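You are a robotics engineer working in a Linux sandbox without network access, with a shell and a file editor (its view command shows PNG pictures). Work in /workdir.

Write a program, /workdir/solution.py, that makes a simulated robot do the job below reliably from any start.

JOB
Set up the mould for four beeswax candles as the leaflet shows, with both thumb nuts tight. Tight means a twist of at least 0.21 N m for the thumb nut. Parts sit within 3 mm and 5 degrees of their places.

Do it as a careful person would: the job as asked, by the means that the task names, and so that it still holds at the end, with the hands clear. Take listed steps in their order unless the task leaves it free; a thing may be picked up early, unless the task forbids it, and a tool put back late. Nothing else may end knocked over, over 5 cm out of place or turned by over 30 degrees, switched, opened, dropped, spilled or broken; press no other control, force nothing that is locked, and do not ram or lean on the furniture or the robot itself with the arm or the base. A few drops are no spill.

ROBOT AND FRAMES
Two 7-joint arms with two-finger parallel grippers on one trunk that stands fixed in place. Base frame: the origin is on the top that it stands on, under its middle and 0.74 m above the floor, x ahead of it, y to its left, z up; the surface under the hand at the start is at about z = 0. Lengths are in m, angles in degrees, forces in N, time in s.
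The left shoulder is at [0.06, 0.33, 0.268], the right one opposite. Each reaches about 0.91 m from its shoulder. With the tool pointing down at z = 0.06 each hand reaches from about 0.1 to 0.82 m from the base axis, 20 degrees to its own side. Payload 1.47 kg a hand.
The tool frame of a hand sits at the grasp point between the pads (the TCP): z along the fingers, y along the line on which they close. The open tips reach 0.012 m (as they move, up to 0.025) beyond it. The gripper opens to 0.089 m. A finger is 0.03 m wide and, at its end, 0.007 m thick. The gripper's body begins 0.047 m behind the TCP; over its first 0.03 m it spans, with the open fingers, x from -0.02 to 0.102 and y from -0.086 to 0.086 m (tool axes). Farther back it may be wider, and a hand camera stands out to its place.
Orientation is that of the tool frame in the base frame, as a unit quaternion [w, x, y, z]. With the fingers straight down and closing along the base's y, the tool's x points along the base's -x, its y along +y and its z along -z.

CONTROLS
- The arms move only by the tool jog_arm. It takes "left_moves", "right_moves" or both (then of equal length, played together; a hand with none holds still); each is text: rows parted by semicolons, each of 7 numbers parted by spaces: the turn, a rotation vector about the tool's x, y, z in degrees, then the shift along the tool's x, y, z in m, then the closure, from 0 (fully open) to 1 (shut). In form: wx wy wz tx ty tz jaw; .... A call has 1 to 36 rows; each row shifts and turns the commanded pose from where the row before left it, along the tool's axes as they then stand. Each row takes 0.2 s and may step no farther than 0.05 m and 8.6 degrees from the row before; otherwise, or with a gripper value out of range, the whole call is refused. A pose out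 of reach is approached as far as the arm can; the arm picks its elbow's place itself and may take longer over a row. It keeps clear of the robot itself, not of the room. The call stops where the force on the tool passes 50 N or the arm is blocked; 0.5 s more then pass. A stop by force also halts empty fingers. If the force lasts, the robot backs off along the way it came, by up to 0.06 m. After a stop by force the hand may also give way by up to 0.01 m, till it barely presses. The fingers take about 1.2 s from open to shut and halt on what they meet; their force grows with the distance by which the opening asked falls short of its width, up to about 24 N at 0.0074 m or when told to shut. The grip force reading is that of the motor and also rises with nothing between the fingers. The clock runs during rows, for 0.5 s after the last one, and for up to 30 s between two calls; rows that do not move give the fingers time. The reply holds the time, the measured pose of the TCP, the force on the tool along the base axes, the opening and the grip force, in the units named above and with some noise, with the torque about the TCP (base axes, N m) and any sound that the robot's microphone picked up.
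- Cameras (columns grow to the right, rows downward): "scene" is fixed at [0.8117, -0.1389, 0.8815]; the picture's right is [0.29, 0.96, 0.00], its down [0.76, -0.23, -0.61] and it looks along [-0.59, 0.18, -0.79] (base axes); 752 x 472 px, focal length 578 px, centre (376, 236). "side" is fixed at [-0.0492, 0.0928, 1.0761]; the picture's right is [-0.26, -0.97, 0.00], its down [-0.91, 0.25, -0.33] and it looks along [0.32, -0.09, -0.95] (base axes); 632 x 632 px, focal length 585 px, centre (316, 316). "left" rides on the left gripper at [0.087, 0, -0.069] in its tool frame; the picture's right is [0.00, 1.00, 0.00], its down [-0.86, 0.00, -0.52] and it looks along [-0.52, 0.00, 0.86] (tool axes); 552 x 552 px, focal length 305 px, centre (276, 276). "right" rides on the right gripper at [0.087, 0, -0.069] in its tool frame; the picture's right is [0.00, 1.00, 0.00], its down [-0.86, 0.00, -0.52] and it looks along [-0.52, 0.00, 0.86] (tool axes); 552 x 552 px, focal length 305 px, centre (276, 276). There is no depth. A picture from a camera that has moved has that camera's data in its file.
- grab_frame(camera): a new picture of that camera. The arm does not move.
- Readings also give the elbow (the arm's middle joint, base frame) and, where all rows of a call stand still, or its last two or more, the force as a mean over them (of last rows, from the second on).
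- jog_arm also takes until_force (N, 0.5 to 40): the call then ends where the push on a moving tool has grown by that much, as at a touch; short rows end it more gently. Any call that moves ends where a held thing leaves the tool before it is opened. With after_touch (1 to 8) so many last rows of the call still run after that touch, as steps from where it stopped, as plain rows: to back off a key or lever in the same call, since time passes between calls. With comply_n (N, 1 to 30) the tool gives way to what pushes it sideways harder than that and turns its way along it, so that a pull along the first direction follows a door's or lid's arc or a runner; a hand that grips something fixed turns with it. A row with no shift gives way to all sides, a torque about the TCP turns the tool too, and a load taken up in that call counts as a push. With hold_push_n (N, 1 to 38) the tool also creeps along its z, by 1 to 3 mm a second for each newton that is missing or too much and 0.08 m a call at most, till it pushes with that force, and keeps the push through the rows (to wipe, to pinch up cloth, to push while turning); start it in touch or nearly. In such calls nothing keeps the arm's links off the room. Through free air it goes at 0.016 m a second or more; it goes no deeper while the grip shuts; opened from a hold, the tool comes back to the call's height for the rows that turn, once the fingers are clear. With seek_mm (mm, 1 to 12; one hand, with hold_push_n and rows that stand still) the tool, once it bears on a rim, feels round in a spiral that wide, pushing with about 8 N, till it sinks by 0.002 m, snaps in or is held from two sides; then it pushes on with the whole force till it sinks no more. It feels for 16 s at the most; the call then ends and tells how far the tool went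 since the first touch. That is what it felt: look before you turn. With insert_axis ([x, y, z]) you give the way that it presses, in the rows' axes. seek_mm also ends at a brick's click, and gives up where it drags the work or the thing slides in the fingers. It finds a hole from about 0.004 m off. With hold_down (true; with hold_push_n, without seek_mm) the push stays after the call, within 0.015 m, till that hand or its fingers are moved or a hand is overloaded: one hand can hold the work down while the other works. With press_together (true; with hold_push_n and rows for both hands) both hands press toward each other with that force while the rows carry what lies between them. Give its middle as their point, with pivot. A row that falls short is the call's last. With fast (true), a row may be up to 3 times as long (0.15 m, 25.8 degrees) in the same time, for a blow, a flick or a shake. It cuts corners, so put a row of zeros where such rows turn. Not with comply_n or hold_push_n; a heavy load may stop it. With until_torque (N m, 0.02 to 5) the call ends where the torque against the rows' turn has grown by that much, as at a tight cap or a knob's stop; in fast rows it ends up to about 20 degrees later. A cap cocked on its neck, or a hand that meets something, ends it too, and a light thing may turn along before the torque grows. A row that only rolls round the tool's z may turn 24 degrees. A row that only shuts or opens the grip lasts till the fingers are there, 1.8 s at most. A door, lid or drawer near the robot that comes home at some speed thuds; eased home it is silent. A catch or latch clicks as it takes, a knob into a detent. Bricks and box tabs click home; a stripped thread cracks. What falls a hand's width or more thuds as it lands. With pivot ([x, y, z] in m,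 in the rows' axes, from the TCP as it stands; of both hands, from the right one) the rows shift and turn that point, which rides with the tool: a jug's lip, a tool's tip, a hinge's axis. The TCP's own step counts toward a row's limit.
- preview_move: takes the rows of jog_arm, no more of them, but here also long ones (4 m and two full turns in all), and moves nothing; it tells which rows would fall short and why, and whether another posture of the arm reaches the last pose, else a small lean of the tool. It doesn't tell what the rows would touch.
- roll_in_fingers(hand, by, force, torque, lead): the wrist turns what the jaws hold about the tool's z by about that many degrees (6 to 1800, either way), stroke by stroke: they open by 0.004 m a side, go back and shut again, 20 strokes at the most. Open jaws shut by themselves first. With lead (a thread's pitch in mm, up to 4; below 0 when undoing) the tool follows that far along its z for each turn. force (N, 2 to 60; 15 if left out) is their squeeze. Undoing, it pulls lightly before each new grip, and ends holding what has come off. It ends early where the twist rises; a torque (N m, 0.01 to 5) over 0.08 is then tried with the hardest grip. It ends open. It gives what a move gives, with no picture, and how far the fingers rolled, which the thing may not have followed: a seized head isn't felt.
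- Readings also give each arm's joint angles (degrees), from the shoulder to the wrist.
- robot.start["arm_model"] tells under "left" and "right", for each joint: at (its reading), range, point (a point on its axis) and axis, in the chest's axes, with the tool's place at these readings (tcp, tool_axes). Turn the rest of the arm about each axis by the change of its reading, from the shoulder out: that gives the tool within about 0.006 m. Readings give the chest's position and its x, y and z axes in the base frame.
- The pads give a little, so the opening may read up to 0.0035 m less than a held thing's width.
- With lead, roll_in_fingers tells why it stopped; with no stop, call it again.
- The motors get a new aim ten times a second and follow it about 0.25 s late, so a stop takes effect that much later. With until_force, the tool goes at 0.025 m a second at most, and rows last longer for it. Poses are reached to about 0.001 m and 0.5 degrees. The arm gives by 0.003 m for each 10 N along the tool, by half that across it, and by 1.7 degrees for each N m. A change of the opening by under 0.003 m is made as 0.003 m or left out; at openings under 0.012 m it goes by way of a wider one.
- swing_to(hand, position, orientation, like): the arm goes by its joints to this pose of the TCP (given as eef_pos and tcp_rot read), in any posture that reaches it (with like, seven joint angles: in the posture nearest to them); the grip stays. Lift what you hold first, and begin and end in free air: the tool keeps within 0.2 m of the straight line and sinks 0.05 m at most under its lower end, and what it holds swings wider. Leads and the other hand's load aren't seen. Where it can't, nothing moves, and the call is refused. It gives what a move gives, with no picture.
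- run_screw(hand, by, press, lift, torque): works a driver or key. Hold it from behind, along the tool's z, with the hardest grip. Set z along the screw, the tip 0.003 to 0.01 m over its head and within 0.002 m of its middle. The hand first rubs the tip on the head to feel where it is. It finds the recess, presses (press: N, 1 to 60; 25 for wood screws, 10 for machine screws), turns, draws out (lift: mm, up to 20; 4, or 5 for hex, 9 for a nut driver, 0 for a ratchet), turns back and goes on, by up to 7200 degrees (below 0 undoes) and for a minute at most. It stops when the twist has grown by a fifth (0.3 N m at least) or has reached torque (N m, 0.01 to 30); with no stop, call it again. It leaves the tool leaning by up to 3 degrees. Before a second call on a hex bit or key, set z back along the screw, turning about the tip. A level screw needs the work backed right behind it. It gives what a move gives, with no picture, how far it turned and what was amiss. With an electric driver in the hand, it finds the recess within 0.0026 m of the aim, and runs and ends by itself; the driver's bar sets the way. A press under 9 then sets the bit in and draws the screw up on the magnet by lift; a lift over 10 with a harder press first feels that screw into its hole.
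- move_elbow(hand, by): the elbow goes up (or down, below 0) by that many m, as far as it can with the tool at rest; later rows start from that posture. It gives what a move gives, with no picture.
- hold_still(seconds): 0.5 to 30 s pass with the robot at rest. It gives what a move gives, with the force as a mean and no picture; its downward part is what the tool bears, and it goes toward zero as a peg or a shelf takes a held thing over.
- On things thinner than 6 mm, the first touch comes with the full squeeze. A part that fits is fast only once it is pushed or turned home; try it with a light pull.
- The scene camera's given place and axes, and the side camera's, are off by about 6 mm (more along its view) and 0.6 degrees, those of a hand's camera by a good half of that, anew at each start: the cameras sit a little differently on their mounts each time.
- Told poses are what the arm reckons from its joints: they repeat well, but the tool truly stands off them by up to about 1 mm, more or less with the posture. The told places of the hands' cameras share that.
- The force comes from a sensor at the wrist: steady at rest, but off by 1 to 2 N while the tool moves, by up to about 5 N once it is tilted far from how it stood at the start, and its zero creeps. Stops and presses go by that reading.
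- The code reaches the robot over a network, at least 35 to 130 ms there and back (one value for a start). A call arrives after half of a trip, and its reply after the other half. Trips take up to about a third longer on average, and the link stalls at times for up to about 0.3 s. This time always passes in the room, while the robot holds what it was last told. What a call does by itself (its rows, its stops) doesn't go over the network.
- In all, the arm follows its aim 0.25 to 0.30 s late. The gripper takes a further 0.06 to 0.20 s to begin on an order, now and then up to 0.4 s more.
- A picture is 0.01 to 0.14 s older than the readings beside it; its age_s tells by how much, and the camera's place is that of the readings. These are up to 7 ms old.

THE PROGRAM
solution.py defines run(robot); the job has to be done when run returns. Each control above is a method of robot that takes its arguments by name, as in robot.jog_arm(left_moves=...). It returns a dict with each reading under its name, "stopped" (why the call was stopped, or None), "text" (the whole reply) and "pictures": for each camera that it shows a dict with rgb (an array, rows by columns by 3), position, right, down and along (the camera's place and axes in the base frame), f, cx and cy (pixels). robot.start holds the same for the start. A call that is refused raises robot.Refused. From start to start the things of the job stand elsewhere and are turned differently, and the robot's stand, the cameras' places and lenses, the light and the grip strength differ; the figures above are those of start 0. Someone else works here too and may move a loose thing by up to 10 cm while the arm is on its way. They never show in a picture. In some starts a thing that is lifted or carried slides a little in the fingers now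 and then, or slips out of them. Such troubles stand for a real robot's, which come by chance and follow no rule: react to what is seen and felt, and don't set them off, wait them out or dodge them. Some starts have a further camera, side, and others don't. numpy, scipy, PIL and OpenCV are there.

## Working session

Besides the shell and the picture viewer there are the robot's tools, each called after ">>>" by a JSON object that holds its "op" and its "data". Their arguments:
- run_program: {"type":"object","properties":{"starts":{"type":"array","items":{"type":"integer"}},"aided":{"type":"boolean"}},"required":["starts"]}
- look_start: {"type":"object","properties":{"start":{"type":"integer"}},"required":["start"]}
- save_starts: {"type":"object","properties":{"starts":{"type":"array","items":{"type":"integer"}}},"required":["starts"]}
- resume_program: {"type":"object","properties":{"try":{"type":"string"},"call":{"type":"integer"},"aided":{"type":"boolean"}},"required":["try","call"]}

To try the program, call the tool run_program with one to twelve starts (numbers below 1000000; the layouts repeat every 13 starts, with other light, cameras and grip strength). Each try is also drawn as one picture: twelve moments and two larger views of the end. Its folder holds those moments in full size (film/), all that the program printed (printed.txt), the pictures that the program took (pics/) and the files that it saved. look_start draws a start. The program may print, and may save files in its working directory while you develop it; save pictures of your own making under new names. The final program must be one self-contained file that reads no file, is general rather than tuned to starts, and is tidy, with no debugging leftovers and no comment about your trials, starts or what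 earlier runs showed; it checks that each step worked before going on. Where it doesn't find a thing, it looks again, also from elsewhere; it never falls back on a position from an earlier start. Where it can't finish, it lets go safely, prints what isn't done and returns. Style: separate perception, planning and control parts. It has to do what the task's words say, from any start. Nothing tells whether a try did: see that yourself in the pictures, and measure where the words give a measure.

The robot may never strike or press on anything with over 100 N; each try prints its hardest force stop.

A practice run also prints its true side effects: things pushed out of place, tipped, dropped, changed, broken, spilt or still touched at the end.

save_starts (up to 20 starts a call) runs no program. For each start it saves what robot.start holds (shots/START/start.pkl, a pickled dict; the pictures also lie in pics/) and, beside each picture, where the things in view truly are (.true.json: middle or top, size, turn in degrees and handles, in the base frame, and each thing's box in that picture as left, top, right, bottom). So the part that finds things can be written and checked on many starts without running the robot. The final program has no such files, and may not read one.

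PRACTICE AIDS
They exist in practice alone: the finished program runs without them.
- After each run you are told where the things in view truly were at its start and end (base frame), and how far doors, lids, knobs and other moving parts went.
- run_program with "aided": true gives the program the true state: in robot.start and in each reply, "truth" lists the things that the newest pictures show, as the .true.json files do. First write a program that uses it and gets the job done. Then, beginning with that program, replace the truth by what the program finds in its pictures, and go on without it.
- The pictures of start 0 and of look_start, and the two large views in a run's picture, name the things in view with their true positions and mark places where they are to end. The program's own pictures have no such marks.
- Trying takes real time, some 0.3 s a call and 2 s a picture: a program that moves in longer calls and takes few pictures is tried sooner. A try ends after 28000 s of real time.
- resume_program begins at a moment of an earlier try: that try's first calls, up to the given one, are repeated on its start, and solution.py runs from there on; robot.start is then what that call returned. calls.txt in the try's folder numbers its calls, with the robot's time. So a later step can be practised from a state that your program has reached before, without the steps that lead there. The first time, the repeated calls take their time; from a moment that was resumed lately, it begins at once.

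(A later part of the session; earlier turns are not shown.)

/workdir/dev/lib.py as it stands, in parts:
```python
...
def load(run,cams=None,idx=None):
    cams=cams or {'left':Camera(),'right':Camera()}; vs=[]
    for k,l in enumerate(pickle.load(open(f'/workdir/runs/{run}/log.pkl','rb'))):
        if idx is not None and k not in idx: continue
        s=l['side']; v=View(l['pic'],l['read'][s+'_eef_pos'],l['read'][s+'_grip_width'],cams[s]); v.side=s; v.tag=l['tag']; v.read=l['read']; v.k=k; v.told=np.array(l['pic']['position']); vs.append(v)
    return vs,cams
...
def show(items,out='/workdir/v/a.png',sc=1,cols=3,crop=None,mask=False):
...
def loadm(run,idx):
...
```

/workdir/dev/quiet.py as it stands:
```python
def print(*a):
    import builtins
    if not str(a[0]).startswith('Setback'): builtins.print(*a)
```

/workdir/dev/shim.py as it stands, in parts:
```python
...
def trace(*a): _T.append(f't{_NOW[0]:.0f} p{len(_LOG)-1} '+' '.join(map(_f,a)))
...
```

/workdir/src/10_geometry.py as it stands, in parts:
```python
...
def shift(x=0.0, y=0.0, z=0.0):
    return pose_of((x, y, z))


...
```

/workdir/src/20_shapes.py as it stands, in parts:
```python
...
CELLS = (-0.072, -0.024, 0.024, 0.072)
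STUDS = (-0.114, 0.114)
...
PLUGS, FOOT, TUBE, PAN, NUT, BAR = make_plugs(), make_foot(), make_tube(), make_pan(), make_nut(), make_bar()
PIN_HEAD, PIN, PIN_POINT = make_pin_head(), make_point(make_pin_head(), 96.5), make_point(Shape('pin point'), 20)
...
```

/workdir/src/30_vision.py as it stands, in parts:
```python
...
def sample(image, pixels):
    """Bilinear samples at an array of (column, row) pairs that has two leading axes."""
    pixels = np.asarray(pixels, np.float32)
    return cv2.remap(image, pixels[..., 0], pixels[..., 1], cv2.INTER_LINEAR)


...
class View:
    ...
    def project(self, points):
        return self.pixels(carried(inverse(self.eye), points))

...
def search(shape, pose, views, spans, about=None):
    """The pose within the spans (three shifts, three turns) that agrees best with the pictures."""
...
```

>>> {"op": "run_program", "data": {"starts": [24,25,26,28,29,31]}}

```text
start 24: the program ran to its end; ended at 1141 s after 740 calls; force stops 0; side effects: none; picture: runs/040_start24/film.png
truly, at the start (base frame, m): mould foot middle [0.218, 0.033, 0.063], turned -90.0 degrees; mould tube middle [0.211, -0.187, 0.048], turned -86.0 degrees; wick pin middle [0.358, -0.152, 0.065], turned -86.0 degrees; mould tube middle [0.218, -0.287, 0.048], turned -86.0 degrees; wick pin middle [0.362, -0.201, 0.065], turned -86.0 degrees; mould tube middle [0.29, -0.181, 0.048], turned -86.0 degrees; wick pin middle [0.365, -0.251, 0.065], turned -86.0 degrees; mould tube middle [0.298, -0.281, 0.048], turned -86.0 degrees; wick pin middle [0.37, -0.301, 0.065], turned -86.0 degrees; pouring pan middle [0.333, 0.32, 0.025], turned -90.0 degrees; wick bar middle [0.261, 0.32, 0.021], turned -90.0 degrees; thumb nut middle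 [0.201, 0.37, 0.015], turned -90.0 degrees; thumb nut middle [0.201, 0.27, 0.015], turned -90.0 degrees; mould leaflet middle [0.591, 0.008, 0.133], turned -90.0 degrees; mould tube board middle [0.279, -0.232, 0.027], turned -86.0 degrees; mould pan board middle [0.273, 0.32, 0.008], turned -90.0 degrees
truly, at the end (base frame, m): mould foot middle [0.218, 0.033, 0.063], turned -90.0 degrees; mould tube middle [0.218, 0.01, 0.056], turned 141.0 degrees; wick pin middle [0.219, -0.039, 0.085], turned -80.0 degrees; mould tube middle [0.218, -0.039, 0.056], turned 169.0 degrees; wick pin middle [0.219, 0.008, 0.085], turned -80.0 degrees; mould tube middle [0.217, 0.105, 0.056], turned 152.0 degrees; wick pin middle [0.219, 0.056, 0.085], turned -79.0 degrees; mould tube middle [0.217, 0.058, 0.056], turned 173.0 degrees; wick pin middle [0.218, 0.104, 0.085], turned -78.0 degrees; pouring pan middle [0.219, 0.033, 0.104], turned -90.0 degrees; wick bar middle [0.218, 0.032, 0.119], turned -90.0 degrees; thumb nut middle [0.218, -0.081, 0.107], turned 62.0 degrees; thumb nut middle [0.217, 0.147, 0.107], turned -79.0 degrees; yellow t-shirt middle [0.287, -0.485, 0.033], its own corners (two of the hem, then the upper outer ends) [[0.29, -0.551, 0.002], [0.292, -0.495, 0.001], [0.385, -0.457, 0.001], [0.209, -0.543, 0.006]], the middle of its top edge [0.293, -0.403, 0.002], 20% lying open; mould pan board middle [0.273, 0.32, 0.008], turned -90.0 degrees; mould tube board middle [0.279, -0.232, 0.027], turned -86.0 degrees
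The mould is set up.
end t 1140.8

start 25: the program ran to its end; ended at 871 s after 620 calls; force stops 0; side effects: none; picture: runs/040_start25/film.png
truly, at the start (base frame, m): mould foot middle [0.215, 0.019, 0.063], turned -86.0 degrees; mould tube middle [0.208, -0.18, 0.048], turned -90.0 degrees; wick pin middle [0.358, -0.156, 0.065], turned -90.0 degrees; mould tube middle [0.208, -0.28, 0.048], turned -90.0 degrees; wick pin middle [0.358, -0.206, 0.065], turned -90.0 degrees; mould tube middle [0.288, -0.18, 0.048], turned -90.0 degrees; wick pin middle [0.357, -0.255, 0.065], turned -90.0 degrees; mould tube middle [0.288, -0.28, 0.048], turned -90.0 degrees; wick pin middle [0.357, -0.306, 0.065], turned -90.0 degrees; pouring pan middle [0.341, 0.332, 0.025], turned -85.0 degrees; wick bar middle [0.27, 0.325, 0.021], turned -85.0 degrees; thumb nut middle [0.205, 0.37, 0.015], turned -85.0 degrees; thumb nut middle [0.214, 0.27, 0.015], turned -85.0 degrees; mould leaflet middle [0.576, 0.018, 0.133], turned -82.0 degrees; mould tube board middle [0.273, -0.23, 0.027], turned -90.0 degrees; mould pan board middle [0.282, 0.326, 0.008], turned -85.0 degrees
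truly, at the end (base frame, m): mould foot middle [0.215, 0.02, 0.063], turned -86.0 degrees; mould tube middle [0.217, -0.004, 0.056], turned 139.0 degrees; wick pin middle [0.221, -0.053, 0.085], turned -86.0 degrees; mould tube middle [0.221, -0.052, 0.056], turned 167.0 degrees; wick pin middle [0.218, -0.005, 0.085], turned -86.0 degrees; mould tube middle [0.21, 0.092, 0.056], turned 151.0 degrees; wick pin middle [0.215, 0.042, 0.085], turned -162.0 degrees; mould tube middle [0.214, 0.044, 0.056], turned 171.0 degrees; wick pin middle [0.211, 0.09, 0.085], turned -87.0 degrees; pouring pan middle [0.216, 0.02, 0.104], turned -86.0 degrees; wick bar middle [0.216, 0.019, 0.119], turned -86.0 degrees; thumb nut middle [0.223, -0.094, 0.107], turned -113.0 degrees; thumb nut middle [0.207, 0.133, 0.107], turned -94.0 degrees; yellow t-shirt middle [0.287, -0.485, 0.033], its own corners (two of the hem, then the upper outer ends) [[0.29, -0.551, 0.002], [0.292, -0.495, 0.001], [0.385, -0.457, 0.001], [0.209, -0.543, 0.006]], the middle of its top edge [0.293, -0.403, 0.002], 20% lying open; mould pan board middle [0.282, 0.326, 0.008], turned -85.0 degrees; mould tube board middle [0.27, -0.231, 0.027], turned -90.0 degrees
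The mould is set up.
end t 871.3

start 26: the program ran to its end; ended at 1200 s after 757 calls; force stops 0; side effects: none; picture: runs/040_start26/film.png
truly, at the start (base frame, m): mould foot middle [0.219, 0.024, 0.063], turned -92.0 degrees; mould tube middle [0.214, -0.189, 0.048], turned -94.0 degrees; wick pin middle [0.365, -0.177, 0.065], turned -94.0 degrees; mould tube middle [0.207, -0.289, 0.048], turned -94.0 degrees; wick pin middle [0.362, -0.226, 0.065], turned -94.0 degrees; mould tube middle [0.294, -0.195, 0.048], turned -94.0 degrees; wick pin middle [0.357, -0.276, 0.065], turned -94.0 degrees; mould tube middle [0.287, -0.295, 0.048], turned -94.0 degrees; wick pin middle [0.354, -0.326, 0.065], turned -94.0 degrees; pouring pan middle [0.343, 0.335, 0.025], turned -82.0 degrees; wick bar middle [0.272, 0.324, 0.021], turned -82.0 degrees; thumb nut middle [0.205, 0.365, 0.015], turned -82.0 degrees; thumb nut middle [0.22, 0.266, 0.015], turned -82.0 degrees; mould leaflet middle [0.579, 0.02, 0.133], turned -83.0 degrees; mould tube board middle [0.275, -0.244, 0.027], turned -94.0 degrees; mould pan board middle [0.284, 0.326, 0.008], turned -82.0 degrees
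truly, at the end (base frame, m): mould foot middle [0.219, 0.024, 0.063], turned -92.0 degrees; mould tube middle [0.219, 0.0, 0.056], turned 131.0 degrees; wick pin middle [0.216, -0.049, 0.085], turned -102.0 degrees; mould tube middle [0.217, -0.048, 0.056], turned 160.0 degrees; wick pin middle [0.218, -0.001, 0.085], turned -102.0 degrees; mould tube middle [0.222, 0.097, 0.056], turned 124.0 degrees; wick pin middle [0.219, 0.047, 0.085], turned -119.0 degrees; mould tube middle [0.22, 0.048, 0.056], turned 169.0 degrees; wick pin middle [0.222, 0.094, 0.085], turned -101.0 degrees; pouring pan middle [0.22, 0.024, 0.104], turned -92.0 degrees; wick bar middle [0.219, 0.023, 0.119], turned -92.0 degrees; thumb nut middle [0.216, -0.09, 0.107], turned -14.0 degrees; thumb nut middle [0.223, 0.138, 0.107], turned -152.0 degrees; yellow t-shirt middle [0.287, -0.485, 0.033], its own corners (two of the hem, then the upper outer ends) [[0.29, -0.551, 0.002], [0.292, -0.495, 0.001], [0.385, -0.457, 0.001], [0.209, -0.543, 0.006]], the middle of its top edge [0.293, -0.403, 0.002], 20% lying open; mould pan board middle [0.284, 0.326, 0.008], turned -82.0 degrees; mould tube board middle [0.275, -0.245, 0.027], turned -94.0 degrees
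The mould is set up.
end t 1200.0

start 28: the program ran to its end; ended at 6432 s after 2817 calls; force stops 0; side effects: cm pan was dropped, not set down; cm tube3 was dropped, not set down; cm tube1 was dropped, not set down; picture: runs/040_start28/film.png
truly, at the start (base frame, m): mould foot middle [0.224, 0.02, 0.063], turned -93.0 degrees; mould tube middle [0.208, -0.18, 0.048], turned -90.0 degrees; wick pin middle [0.358, -0.156, 0.065], turned -90.0 degrees; mould tube middle [0.208, -0.28, 0.048], turned -90.0 degrees; wick pin middle [0.358, -0.206, 0.065], turned -90.0 degrees; mould tube middle [0.288, -0.18, 0.048], turned -90.0 degrees; wick pin middle [0.357, -0.255, 0.065], turned -90.0 degrees; mould tube middle [0.288, -0.28, 0.048], turned -90.0 degrees; wick pin middle [0.357, -0.306, 0.065], turned -90.0 degrees; pouring pan middle [0.349, 0.337, 0.025], turned -85.0 degrees; wick bar middle [0.277, 0.33, 0.021], turned -85.0 degrees; thumb nut middle [0.213, 0.375, 0.015], turned -85.0 degrees; thumb nut middle [0.222, 0.275, 0.015], turned -85.0 degrees; mould leaflet middle [0.568, 0.127, 0.133], turned -80.0 degrees; mould tube board middle [0.273, -0.23, 0.027], turned -90.0 degrees; mould pan board middle [0.289, 0.332, 0.008], turned -85.0 degrees
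truly, at the end (base frame, m): mould foot middle [0.224, 0.02, 0.063], turned -93.0 degrees; mould tube middle [0.226, 0.044, 0.056], turned 132.0 degrees; wick pin middle [0.221, -0.051, 0.084], turned -93.0 degrees; mould tube middle [0.222, -0.005, 0.056], turned -98.0 degrees; wick pin middle [0.223, -0.004, 0.086], turned 72.0 degrees; mould tube middle [0.228, 0.092, 0.056], turned 144.0 degrees; wick pin middle [0.226, 0.045, 0.087], turned -25.0 degrees; mould tube middle [0.34, -0.18, 0.049], turned -100.0 degrees; wick pin middle [0.228, 0.092, 0.088], turned -93.0 degrees; pouring pan middle [0.225, 0.02, 0.106], turned -93.0 degrees; wick bar middle [0.225, 0.02, 0.121], turned -93.0 degrees; thumb nut middle [0.218, -0.094, 0.105], turned 122.0 degrees; thumb nut middle [0.23, 0.134, 0.111], turned 31.0 degrees; yellow t-shirt middle [0.286, -0.484, 0.031], its own corners (two of the hem, then the upper outer ends) [[0.29, -0.551, 0.002], [0.292, -0.495, 0.001], [0.385, -0.457, 0.001], [0.209, -0.543, 0.006]], the middle of its top edge [0.3, -0.391, 0.002], 20% lying open; mould pan board middle [0.289, 0.332, 0.008], turned -85.0 degrees; mould tube board middle [0.273, -0.231, 0.027], turned -90.0 degrees
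GAVE UP no tube was found where the fingers can take it
The mould is set up.
end t 6431.8

start 29: the program ran to its end; ended at 1859 s after 1042 calls; force stops 0; side effects: cm pan was dropped, not set down; cm nut1 was dropped, not set down; cm tube0 was dropped, not set down; cm nut0 was dropped, not set down; picture: runs/040_start29/film.png
truly, at the start (base frame, m): mould foot middle [0.215, 0.025, 0.063], turned -100.0 degrees; mould tube middle [0.22, -0.18, 0.048], turned -90.0 degrees; wick pin middle [0.37, -0.157, 0.065], turned -91.0 degrees; mould tube middle [0.22, -0.28, 0.048], turned -90.0 degrees; wick pin middle [0.37, -0.207, 0.065], turned -91.0 degrees; mould tube middle [0.3, -0.181, 0.048], turned -90.0 degrees; wick pin middle [0.369, -0.257, 0.065], turned -91.0 degrees; mould tube middle [0.3, -0.281, 0.048], turned -90.0 degrees; wick pin middle [0.369, -0.307, 0.065], turned -90.0 degrees; pouring pan middle [0.336, 0.32, 0.025], turned -92.0 degrees; wick bar middle [0.264, 0.322, 0.021], turned -92.0 degrees; thumb nut middle [0.206, 0.374, 0.015], turned -92.0 degrees; thumb nut middle [0.203, 0.274, 0.015], turned -92.0 degrees; mould leaflet middle [0.566, 0.06, 0.133], turned -87.0 degrees; mould tube board middle [0.285, -0.231, 0.027], turned -90.0 degrees; mould pan board middle [0.276, 0.322, 0.008], turned -92.0 degrees
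truly, at the end (base frame, m): mould foot middle [0.215, 0.025, 0.063], turned -100.0 degrees; mould tube middle [0.21, 0.002, 0.056], turned 124.0 degrees; wick pin middle [0.201, -0.046, 0.085], turned -101.0 degrees; mould tube middle [0.202, -0.046, 0.056], turned 154.0 degrees; wick pin middle [0.209, 0.002, 0.085], turned -101.0 degrees; mould tube middle [0.219, 0.048, 0.056], turned 18.0 degrees; wick pin middle [0.218, 0.048, 0.085], turned -101.0 degrees; mould tube middle [0.227, 0.096, 0.056], turned 162.0 degrees; wick pin middle [0.226, 0.095, 0.085], turned -100.0 degrees; pouring pan middle [0.214, 0.024, 0.104], turned -100.0 degrees; wick bar middle [0.214, 0.025, 0.119], turned -100.0 degrees; thumb nut middle [0.195, -0.087, 0.107], turned 156.0 degrees; thumb nut middle [0.234, 0.138, 0.107], turned 16.0 degrees; yellow t-shirt middle [0.287, -0.485, 0.033], its own corners (two of the hem, then the upper outer ends) [[0.29, -0.551, 0.002], [0.292, -0.495, 0.001], [0.385, -0.457, 0.001], [0.209, -0.542, 0.006]], the middle of its top edge [0.293, -0.403, 0.002], 20% lying open; mould pan board middle [0.276, 0.322, 0.008], turned -92.0 degrees; mould tube board middle [0.285, -0.231, 0.027], turned -91.0 degrees
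The mould is set up.
end t 1858.9

start 31: the program ran to its end; ended at 979 s after 699 calls; force stops 0; side effects: none; picture: runs/040_start31/film.png
truly, at the start (base frame, m): mould foot middle [0.204, 0.029, 0.063], turned -91.0 degrees; mould tube middle [0.208, -0.18, 0.048], turned -90.0 degrees; wick pin middle [0.358, -0.156, 0.065], turned -90.0 degrees; mould tube middle [0.208, -0.28, 0.048], turned -90.0 degrees; wick pin middle [0.358, -0.206, 0.065], turned -90.0 degrees; mould tube middle [0.288, -0.18, 0.048], turned -90.0 degrees; wick pin middle [0.357, -0.255, 0.065], turned -90.0 degrees; mould tube middle [0.288, -0.28, 0.048], turned -90.0 degrees; wick pin middle [0.357, -0.306, 0.065], turned -90.0 degrees; pouring pan middle [0.328, 0.326, 0.025], turned -91.0 degrees; wick bar middle [0.256, 0.327, 0.021], turned -91.0 degrees; thumb nut middle [0.197, 0.377, 0.015], turned -91.0 degrees; thumb nut middle [0.196, 0.277, 0.015], turned -91.0 degrees; mould pan board middle [0.268, 0.326, 0.008], turned -91.0 degrees; mould leaflet middle [0.589, 0.036, 0.133], turned -92.0 degrees; mould tube board middle [0.273, -0.23, 0.027], turned -90.0 degrees
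truly, at the end (base frame, m): mould foot middle [0.204, 0.029, 0.063], turned -91.0 degrees; mould tube middle [0.203, 0.005, 0.056], turned 133.0 degrees; wick pin middle [0.202, -0.044, 0.085], turned -93.0 degrees; mould tube middle [0.202, -0.042, 0.056], turned 161.0 degrees; wick pin middle [0.202, 0.005, 0.085], turned 44.0 degrees; mould tube middle [0.205, 0.102, 0.056], turned 160.0 degrees; wick pin middle [0.203, 0.052, 0.085], turned -102.0 degrees; mould tube middle [0.204, 0.053, 0.056], turned 165.0 degrees; wick pin middle [0.205, 0.101, 0.085], turned -92.0 degrees; pouring pan middle [0.204, 0.03, 0.104], turned -91.0 degrees; wick bar middle [0.203, 0.029, 0.119], turned -91.0 degrees; thumb nut middle [0.202, -0.085, 0.107], turned -129.0 degrees; thumb nut middle [0.206, 0.143, 0.107], turned -99.0 degrees; yellow t-shirt middle [0.287, -0.485, 0.033], its own corners (two of the hem, then the upper outer ends) [[0.29, -0.551, 0.002], [0.292, -0.495, 0.001], [0.385, -0.457, 0.001], [0.209, -0.543, 0.006]], the middle of its top edge [0.293, -0.403, 0.002], 20% lying open; mould pan board middle [0.268, 0.326, 0.008], turned -91.0 degrees; mould tube board middle [0.273, -0.231, 0.027], turned -90.0 degrees
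The mould is set up.
end t 978.7
```

```bash
cd /workdir; cat > dev/ev.py <<'E'
import sys,re
for run in sys.argv[1:]:
    out=[]; last=None
    for l in open(f'/workdir/runs/{run}/trace.txt'):
        t=l.split()[0] if l.split() else ''
        s=None
        if 'INJECTED' in l: s='INJ '+l.split('INJECTED')[1].split('<')[0].strip().split()[-1]
        elif 'SETBACK' in l and 'injected' not in l: s='!'+l.split('SETBACK the')[-1].strip()[:44]
        elif ' plan ' in l and 'R[' not in l:
            m=re.search(r'plan +(\w+:\w+)\[(.*?)\]t(\d+).*?h[\d.]+ (.*)',l); g=m[4].strip('[]').split()
            s=f"{m[1]}[{' '.join(m[2].split())}]t{m[3]}>"+('None' if g[0]=='None' else f'{g[0][0]},{g[1]},y{g[4]},l{g[5]}'+'*'*(g[6]=='True'))
        elif 'GAVE UP' in l or 'CRASH' in l: s=l.split(' ',2)[2].strip()[:60]
        elif 'NO VIEW' in l: s='noview'
        if s:
            if s==last: out[-1]+='+'
            else: out.append(f'{t}:{s}')
            last=s
    print('==',run,len(out)); print(' | '.join(out[:int(__import__('os').environ.get('N',40))]))
E
python3 dev/ev.py 040_start24 040_start25 040_start26 040_start29 040_start31; N=70 python3 dev/ev.py 040_start28
```

```text
== 040_start24 8
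t232:INJ pan | t282:pan:upr[332 320 24]t1>l,0.054,y180,l12 | t356:INJ nut | t400:nut:upr[289 73 7]t5>l,0.027,y207,l11 | t832:INJ bar | t889:bar:upr[273 321 20]t0>l,0.018,y180,l0 | t908:INJ bar | t961:bar:upr[321 57 9]t2>l,0.018,y180,l6
== 040_start25 1
t760:INJ pin
== 040_start26 11
t104:!tube slipped out of the fingers | t142:tube:upr[295 -198 47]t0>r,0.04,y224,l0 | t197:INJ tube | t239:tube:upr[287 -295 48]t0>r,0.04,y534,l0 | t350:INJ pan | t400:pan:upr[341 334 24]t1>l,0.054,y180,l12 | t484:INJ nut | t531:nut:upr[271 291 32]t1>l,0.027,y454,l0 | t937:INJ bar | t992:bar:upr[281 325 21]t1>l,0.018,y180,l0 | t1089:INJ pin
== 040_start29 19
t106:INJ tube | t610:tube:lyi[283 -237 28]t90>r,0.04,y0,l0 | t659:tube:lyi[350 3 20]t90>l,0.04,y0,l25* | t700:tube:upr[348 4 40]t0>l,0.04,y131,l0 | t758:INJ tube | t797:tube:upr[223 -180 48]t0>r,0.04,y568,l0 | t885:INJ pan | t940:pan:upr[326 29 8]t1>l,0.054,y180,l0 | t986:INJ nut | t1029:nut:upr[312 258 15]t1>l,0.027,y164,l0 | t1073:INJ nut | t1127:noview | t1127:nut:upr[256 389 15]t0>l,0.027,y272,l0 | t1544:!wick bar is no longer where it was | t1570:bar:upr[286 316 20]t1>l,0.018,y180,l0 | t1586:INJ bar | t1642:bar:upr[269 235 21]t4>l,0.018,y180,l0 | t1671:!wick bar has shifted too far in the fingers | t1690:bar:upr[348 1 5]t0>l,0.018,y180,l0
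== 040_start31 5
t227:INJ pan | t274:pan:upr[325 283 21]t3>l,0.054,y180,l0 | t792:INJ pin | t842:pin:lyi[314 12 5]t87>l,0.015,y0,l24* | t895:!wick pin did not go in
== 040_start28 20
t139:INJ tube | t616:noview | t1097:INJ tube | t1563:tube:lyi[294 -367 20]t90>r,0.04,y180,l0 | t2018:tube:lyi[357 15 20]t90>l,0.04,y0,l25* | t2474:tube:upr[360 14 40]t0>l,0.04,y133,l0 | t3787:tube:lyi[314 -611 38]t74>r,0.04,y0,l0 | t3797:!tube is no longer where it was | t4333:tube:lyi[318 -612 34]t74>r,0.04,y0,l0 | t4343:!tube is no longer where it was | t5345:noview | t5578:GAVE UP no tube was found where the fingers can take it | t5591:INJ pan | t5638:pan:upr[347 337 24]t1>l,0.054,y180,l12 | t5707:!thumb nut is no longer where it was | t5731:noview | t5773:nut:upr[242 313 15]t1>l,0.027,y175,l0 | t6221:INJ pin | t6264:pin:lyi[358 -37 5]t86>l,0.015,y0,l24* | t6318:INJ pin
```

```bash
cd /workdir && sed -n '/INJECTED/,$p' runs/040_start29/trace.txt | grep "search\|closer\|plan\|INJ" | head -16 | cut -c1-150; echo; sed -n '/INJECTED/,$p' runs/040_start28/trace.txt | grep "search\|closer\|plan\|INJ\|VIEW" | head -44 | cut -c1-150
```

```text
t106 p17 INJECTED tube <300.7 -180.8 192.8|173.2 49.1 -0.0>
t124 p22 search tube [ 0.3  -0.19] tube:lyi[ 255 -222   28]t91e0.61h1.0 tube:upr[222 -89  48]t8e0.47h1.0
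t144 p25 closer tube:lyi[ 268 -227   26]t88e0.65h1.0 tube:lyi[ 255 -221   28]t90e0.55h1.0
t159 p28 closer tube:lyi[198 -80  19]t86e0.54h1.0 tube:upr[222 -78  47]t20e0.34h1.0
t174 p31 closer tube:lyi[224 -24  19]t97e0.31h1.0 tube:lyi[200 -23  33]t76e0.30h1.0
t188 p34 search tube [ 0.29 -0.26] tube:upr[ 234 -119   59]t11e0.64h1.0 tube:lyi[ 276 -232   27]t90e0.54h1.0
t208 p37 closer tube:lyi[ 236 -142   37]t101e0.34h1.0 tube:upr[ 201 -143   53]t8e0.22h1.0
t222 p40 closer tube:lyi[ 279 -235   29]t91e0.62h1.0 tube:lyi[ 279 -235   28]t91e0.61h1.0
t242 p43 closer tube:upr[ 305 -404   46]t14e0.35h1.0 tube:lyi[ 290 -410   18]t104e0.25h1.0
t257 p46 search tube [0.36 0.02] tube:lyi[318 209  27]t104e0.48h1.0 tube:lyi[382 211  32]t75e0.47h1.0
t277 p49 closer tube:lyi[312 212  20]t103e0.39h1.0 tube:lyi[314 207  22]t111e0.31h1.0
t292 p52 closer tube:upr[368 236  54]t6e0.30h1.0 tube:lyi[381 216  27]t76e0.24h1.0
t306 p55 closer tube:lyi[365  62  18]t85e0.26h1.0 tube:upr[353 100  46]t16e0.21h1.0
t321 p58 search tube [0.19 0.02] tube:lyi[312 193  23]t78e0.42h1.0 tube:upr[212 -11  54]t14e0.38h1.0
t340 p61 closer tube:lyi[316 206  22]t106e0.41h1.0 tube:upr[324 194  35]t16e0.39h1.0
t357 p64 closer tube:lyi[201 -19  32]t100e0.29h1.0 tube:upr[218  -9  48]t14e0.31h1.0

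t139 p22 INJECTED tube <308.6 -145.9 236.8|178.3 -24.4 0.0>
t156 p27 search tube [ 0.31 -0.15] tube:lyi[512 -39  32]t87e0.40h1.0 tube:upr[241 -90  42]t4e0.38h1.0
t176 p30 closer tube:lyi[516 -44  29]t89e0.57h1.0 tube:lyi[513 -27  29]t91e0.45h1.0
t191 p33 closer tube:lyi[223 -88  16]t87e0.49h1.0 tube:upr[244 -81  43]t12e0.39h1.0
t209 p36 closer tube:lyi[319  41   8]t74e0.32h1.0 tube:lyi[320  64  14]t77e0.30h1.0
t223 p39 search tube [ 0.29 -0.26] tube:upr[ 286 -421   38]t21e0.49h1.0 tube:upr[ 246 -101   66]t11e0.46h1.0
t242 p42 closer tube:lyi[ 292 -410   17]t97e0.24h1.0 tube:lyi[ 315 -416   28]t75e0.22h1.0
t257 p45 closer tube:lyi[223 -96  38]t96e0.40h1.0 tube:upr[248 -95  63]t6e0.25h1.0
t271 p48 closer tube:lyi[223 -87  17]t89e0.47h1.0 tube:upr[247 -83  46]t15e0.41h1.0
t290 p51 search tube [0.36 0.02] tube:lyi[364  64  23]t100e0.42h1.0 tube:lyi[367  30  36]t103e0.38h1.0
t310 p54 closer tube:lyi[365  58  18]t96e0.34h1.0 tube:lyi[365  57  21]t96e0.34h1.0
t325 p57 closer tube:lyi[366  50  19]t97e0.36h1.0 tube:lyi[369  13  30]t104e0.35h1.0
t339 p60 closer tube:lyi[373  17  39]t94e0.23h1.0 tube:lyi[373 -17  41]t95e0.19h1.0
t354 p63 search tube [0.19 0.02] tube:lyi[339 212  15]t78e0.46h1.0 tube:lyi[ 340 -186   33]t108e0.39h1.0
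t373 p66 closer tube:lyi[344 215  12]t100e0.45h1.0 tube:lyi[345 216   8]t82e0.44h1.0
t387 p69 closer tube:lyi[ 342 -191   14]t102e0.46h1.0 tube:lyi[ 342 -181   26]t98e0.39h1.0
t402 p72 closer tube:upr[230 -15  45]t15e0.35h1.0 tube:lyi[232 -28  31]t94e0.29h1.0
t416 p75 search tube [ 0.46 -0.39] tube:lyi[ 571 -547   29]t73e0.47h1.0 tube:lyi[ 545 -548   24]t78e0.38h1.0
t436 p78 closer tube:lyi[ 568 -543   28]t90e0.25h1.0 tube:upr[ 542 -537   47]t16e0.23h1.0
t450 p81 closer tube:lyi[ 568 -544   28]t94e0.25h1.0 tube:lyi[ 540 -542   23]t75e0.25h1.0
t464 p84 closer tube:lyi[ 629 -442   30]t102e0.32h1.0 tube:upr[ 601 -427   61]t17e0.32h1.0
t478 p87 search tube [0.31 0.24] tube:lyi[308 284  13]t75e0.47h1.0 tube:lyi[303 357  22]t91e0.41h1.0
t497 p90 closer tube:lyi[309 284  20]t89e0.47h1.0 tube:lyi[309 282  19]t82e0.44h1.0
t511 p93 closer tube:lyi[302 370  21]t91e0.41h1.0 tube:lyi[303 363  21]t90e0.32h1.0
t526 p96 closer tube:lyi[310 287  22]t91e0.47h1.0 tube:lyi[308 305  21]t90e0.33h1.0
t540 p99 search tube [0.47 0.39] tube:lyi[306 293  13]t88e0.49h1.0 tube:upr[360 322  63]t13e0.49h1.0
t559 p102 closer tube:upr[354 310  60]t6e0.41h1.0 tube:upr[354 316  61]t6e0.38h1.0
t574 p105 closer tube:lyi[303 359  21]t93e0.48h1.0 tube:lyi[306 329  21]t92e0.37h1.0
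t574 p105 plan tube:uprR[ 208 -180   48]t0e1.02h1.0 [right 0.04 0.046 0 225 0 False]
t616 p110 NO VIEW <211.3 -177.3 190.0|-166.5 68.5 0.0> the right arm refused a move: it found no way there; nothing moved
t624 p112 closer tube:lyi[ 218 -169   25]t104e0.26h1.0 tube:lyi[ 206 -182   15]t75e0.21h1.0
t638 p115 search tube [ 0.25 -0.19] tube:lyi[ 339 -149   13]t89e0.47h1.0 tube:lyi[ 328 -186   46]t99e0.42h1.0
t658 p118 closer tube:lyi[ 342 -150    8]t98e0.42h1.0 tube:lyi[ 340 -158   15]t76e0.29h1.0
t672 p121 closer tube:lyi[ 334 -184   42]t108e0.34h1.0 tube:upr[ 326 -204   61]t18e0.32h1.0
t687 p124 closer tube:lyi[ 343 -184   29]t92e0.37h1.0 tube:lyi[ 333 -189   12]t85e0.32h1.0
t701 p127 search tube [ 0.31 -0.25] tube:upr[253 -97  64]t12e0.56h1.0 tube:upr[ 286 -421   41]t22e0.46h1.0
t720 p130 closer tube:lyi[226 -92  41]t102e0.42h1.0 tube:upr[251 -91  69]t18e0.29h1.0
t734 p133 closer tube:upr[ 305 -407   40]t13e0.35h1.0 tube:lyi[ 293 -410   17]t97e0.22h1.0
t749 p136 closer tube:upr[245 -87  40]t12e0.36h1.0 tube:upr[ 250 -105   46]t20e0.18h1.0
t768 p139 search tube [0.18 0.01] tube:lyi[339 212  15]t78e0.44h1.0 tube:lyi[ 341 -185   34]t109e0.40h1.0
t787 p142 closer tube:lyi[313 233  18]t81e0.42h1.0 tube:lyi[345 221  18]t94e0.41h1.0
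t802 p145 closer tube:lyi[ 341 -193   15]t103e0.45h1.0 tube:lyi[ 342 -181   26]t99e0.42h1.0
t820 p148 closer tube:lyi[224 -26  50]t89e0.34h1.0 tube:upr[248  19  63]t8e0.29h1.0
t837 p151 search tube [ 0.34 -0.  ] tube:lyi[363  66  19]t84e0.37h1.0 tube:lyi[366  14  35]t106e0.34h1.0
```

```bash
cd /workdir && cat > dev/x.py <<'E'
exec(open('/workdir/dev/lib.py').read())
vs=loadm('040_start29',[20,21,22])+loadm('040_start28',[25,26,27])
show([(v,[]) for v in vs],sc=0.85,cols=3)
E
python3 dev/x.py
```

```text
(no output)
```

View /workdir/v/a.png

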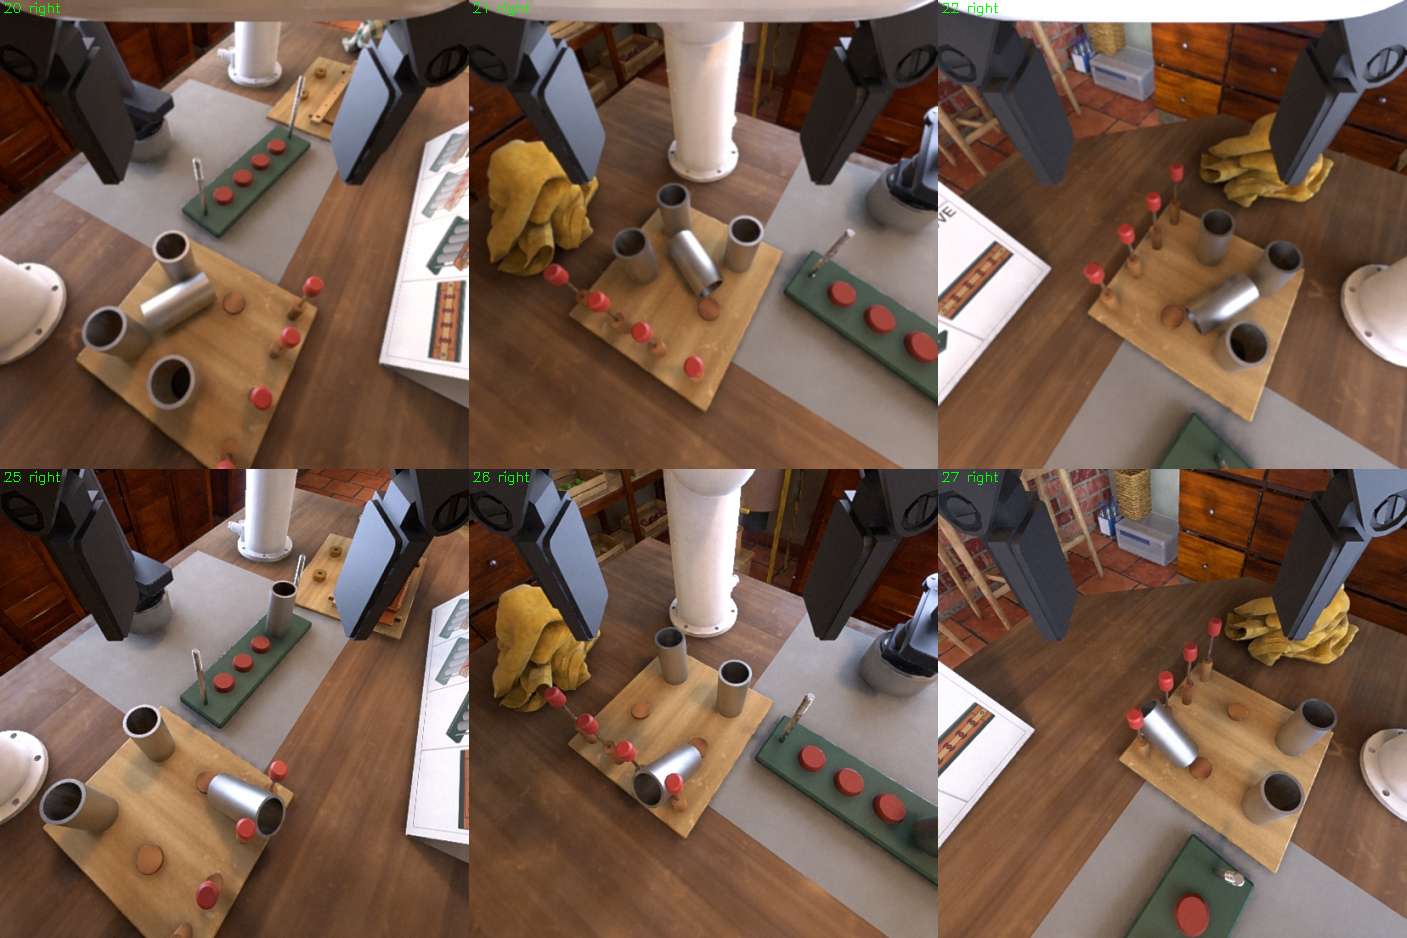

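```bash
cd /workdir && cat > dev/strays.py <<'E'
# collects (run, part, search views, closer views, truth middle) from traces
exec(open('/workdir/dev/lib.py').read())
import re,os
def cases(runs):
    out=[]
    for run in runs:
        L=open(f'/workdir/runs/{run}/trace.txt').read().split('\n'); ck=-1; fresh=False
        for i,l in enumerate(L):
            m=re.search(r' CK (\d+)',l)
            if m: ck=int(m[1]); fresh=True
            m=re.search(r' p(\d+) search (.*?) \[(.*?)\]',l)
            if m and fresh:
                fresh=False; nxt=next((x for x in L[i:] if ' plan ' in x),''); n=re.search(r'plan +(\w+:\w+)\[(.*?)\]t(\d+)',nxt)
                out.append(dict(run=run,part=m[2],k=int(m[1]),spot=np.array(m[3].split(),float),ck=ck,what=n and n[1],at=n and np.array(n[2].split(),float)/1000))
    return out
def context(c):
    ck=pickle.load(open(f"/workdir/runs/{c['run']}/ck.pkl",'rb'))[c['ck']]
    parts=[TUBE,PIN,PAN,BAR,NUT]
    known=[(parts[i],p) for i,p in ck['loose'] if i<5]
    P=[(TUBE,x) for x in CELLS]+[(PAN,0)]+[(NUT,x) for x in STUDS]+[(BAR,0)]+[(PIN,x) for x in CELLS[::-1]]
    built=[(P[i][0],ck['foot']@shift(P[i][1],0,ck['z'][i])) for i in ck['built']]
    return ck['foot'],known,built
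RUNS=['029_start1','034_start1','039_start17','039_start22','039_start23','040_start24','040_start26','040_start28','040_start29','040_start31']
if __name__=='__main__':
    for c in cases(RUNS):
        if c['part'] in('tube','thumb nut'): print(c['run'],c['part'],c['k'],c['spot'],c['what'],c['at'])
E
python3 dev/strays.py; cat > dev/x.py <<'E'
exec(open('/workdir/dev/strays.py').read().split("if __name__")[0])
for run,ks,mid in(('040_start29',[20,21,22],(0.255,-0.222,0.028)),('040_start28',[25,26,27],(0.34,-0.18,0.049)),('039_start17',[30,31,32],(0.35,-0.036,0.04)),('039_start17',[43,44,45],(0.36,0.164,0.02)),('039_start17',[58,59,60],(0.298,-0.033,0.02)),('039_start23',[25,26,27],(0.32,-0.214,0.027)),('040_start26',[21,22,23],(0.295,-0.198,0.047))):
    o=[]
    for v in loadm(run,ks):
        px=v.project(np.array(mid)+np.random.default_rng(0).uniform(-0.008,0.008,(30,3))); t=sample(v.tones,px[None])[0]; o.append(np.median(np.column_stack([t[:,0]-t[:,1],t[:,1]-t[:,2]]),0).round(2))
    print(run,*o)
E
python3 dev/x.py
```

```text
029_start1 thumb nut 52 [ 0.24 -0.04] nut:upr [ 0.282 -0.29   0.008]
034_start1 thumb nut 2 [0.27 0.25] nut:fli [0.221 0.221 0.015]
034_start1 thumb nut 45 [0.25 0.38] nut:lyi [0.362 0.026 0.013]
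034_start1 thumb nut 75 [0.38 0.04] nut:fli [ 0.358 -0.019  0.008]
034_start1 thumb nut 85 [ 0.37 -0.01] None None
039_start17 tube 32 [ 0.31 -0.01] tube:upr [ 0.35  -0.036  0.04 ]
039_start17 tube 42 [ 0.34 -0.05] tube:lyi [0.36  0.164 0.02 ]
039_start17 tube 57 [0.35 0.04] tube:lyi [ 0.298 -0.033  0.02 ]
039_start22 thumb nut 47 [0.25 0.25] nut:upr [0.213 0.27  0.015]
039_start23 tube 27 [ 0.31 -0.26] tube:lyi [ 0.32  -0.214  0.027]
039_start23 thumb nut 67 [0.25 0.25] None None
039_start23 thumb nut 73 [0.27 0.27] None None
039_start23 thumb nut 79 [0.27 0.27] None None
039_start23 thumb nut 85 [0.26 0.27] None None
039_start23 thumb nut 91 [0.27 0.25] None None
039_start23 thumb nut 97 [0.27 0.25] None None
039_start23 thumb nut 103 [0.27 0.25] None None
039_start23 thumb nut 109 [0.27 0.26] None None
039_start23 thumb nut 115 [0.26 0.26] None None
039_start23 thumb nut 121 [0.25 0.25] None None
039_start23 thumb nut 127 [0.27 0.26] None None
039_start23 thumb nut 133 [0.27 0.26] None None
039_start23 thumb nut 139 [0.28 0.27] None None
040_start24 thumb nut 62 [0.26 0.12] nut:upr [0.289 0.073 0.007]
040_start26 tube 22 [ 0.3 -0.2] tube:upr [ 0.295 -0.198  0.047]
040_start26 tube 37 [ 0.27 -0.31] tube:upr [ 0.287 -0.295  0.048]
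040_start26 thumb nut 82 [0.28 0.27] nut:upr [0.271 0.291 0.032]
040_start28 tube 27 [ 0.31 -0.15] tube:uprR [ 0.208 -0.18   0.048]
040_start28 tube 115 [ 0.25 -0.19] tube:uprR [ 0.209 -0.28   0.048]
040_start28 tube 203 [ 0.25 -0.26] tube:lyi [ 0.294 -0.367  0.02 ]
040_start28 tube 455 [0.36 0.03] tube:lyi [ 0.314 -0.611  0.038]
040_start28 tube 698 [ 0.32 -0.41] tube:lyi [ 0.318 -0.612  0.034]
040_start28 tube 803 [ 0.32 -0.4 ] pan:uprR [0.348 0.337 0.024]
040_start28 thumb nut 1056 [0.25 0.38] nut:upr [0.242 0.313 0.015]
040_start29 tube 22 [ 0.3  -0.19] tube:uprR [ 0.3   -0.281  0.048]
040_start29 tube 105 [ 0.31 -0.29] tube:lyi [ 0.283 -0.237  0.028]
040_start29 tube 130 [ 0.25 -0.18] tube:upr [ 0.223 -0.18   0.048]
040_start29 thumb nut 165 [0.27 0.17] nut:upr [0.312 0.258 0.015]
040_start29 thumb nut 180 [0.26 0.39] nut:upr [0.256 0.389 0.015]
040_start29 [0.22 0.28] [0.02 0.01] [0.09 0.01]
040_start28 [-0. -0.] [-0.  0.] [-0. -0.]
039_start17 [0.12 0.06] [0.15 0.05] [0.22 0.26]
039_start17 [0.1  0.08] [0.16 0.13] [0.12 0.08]
039_start17 [0.17 0.13] [0.14 0.17] [0.12 0.06]
039_start23 [0.14 0.13] [0.11 0.14] [0.08 0.04]
040_start26 [0.11 0.06] [0.15 0.11] [0.25 0.39]
```

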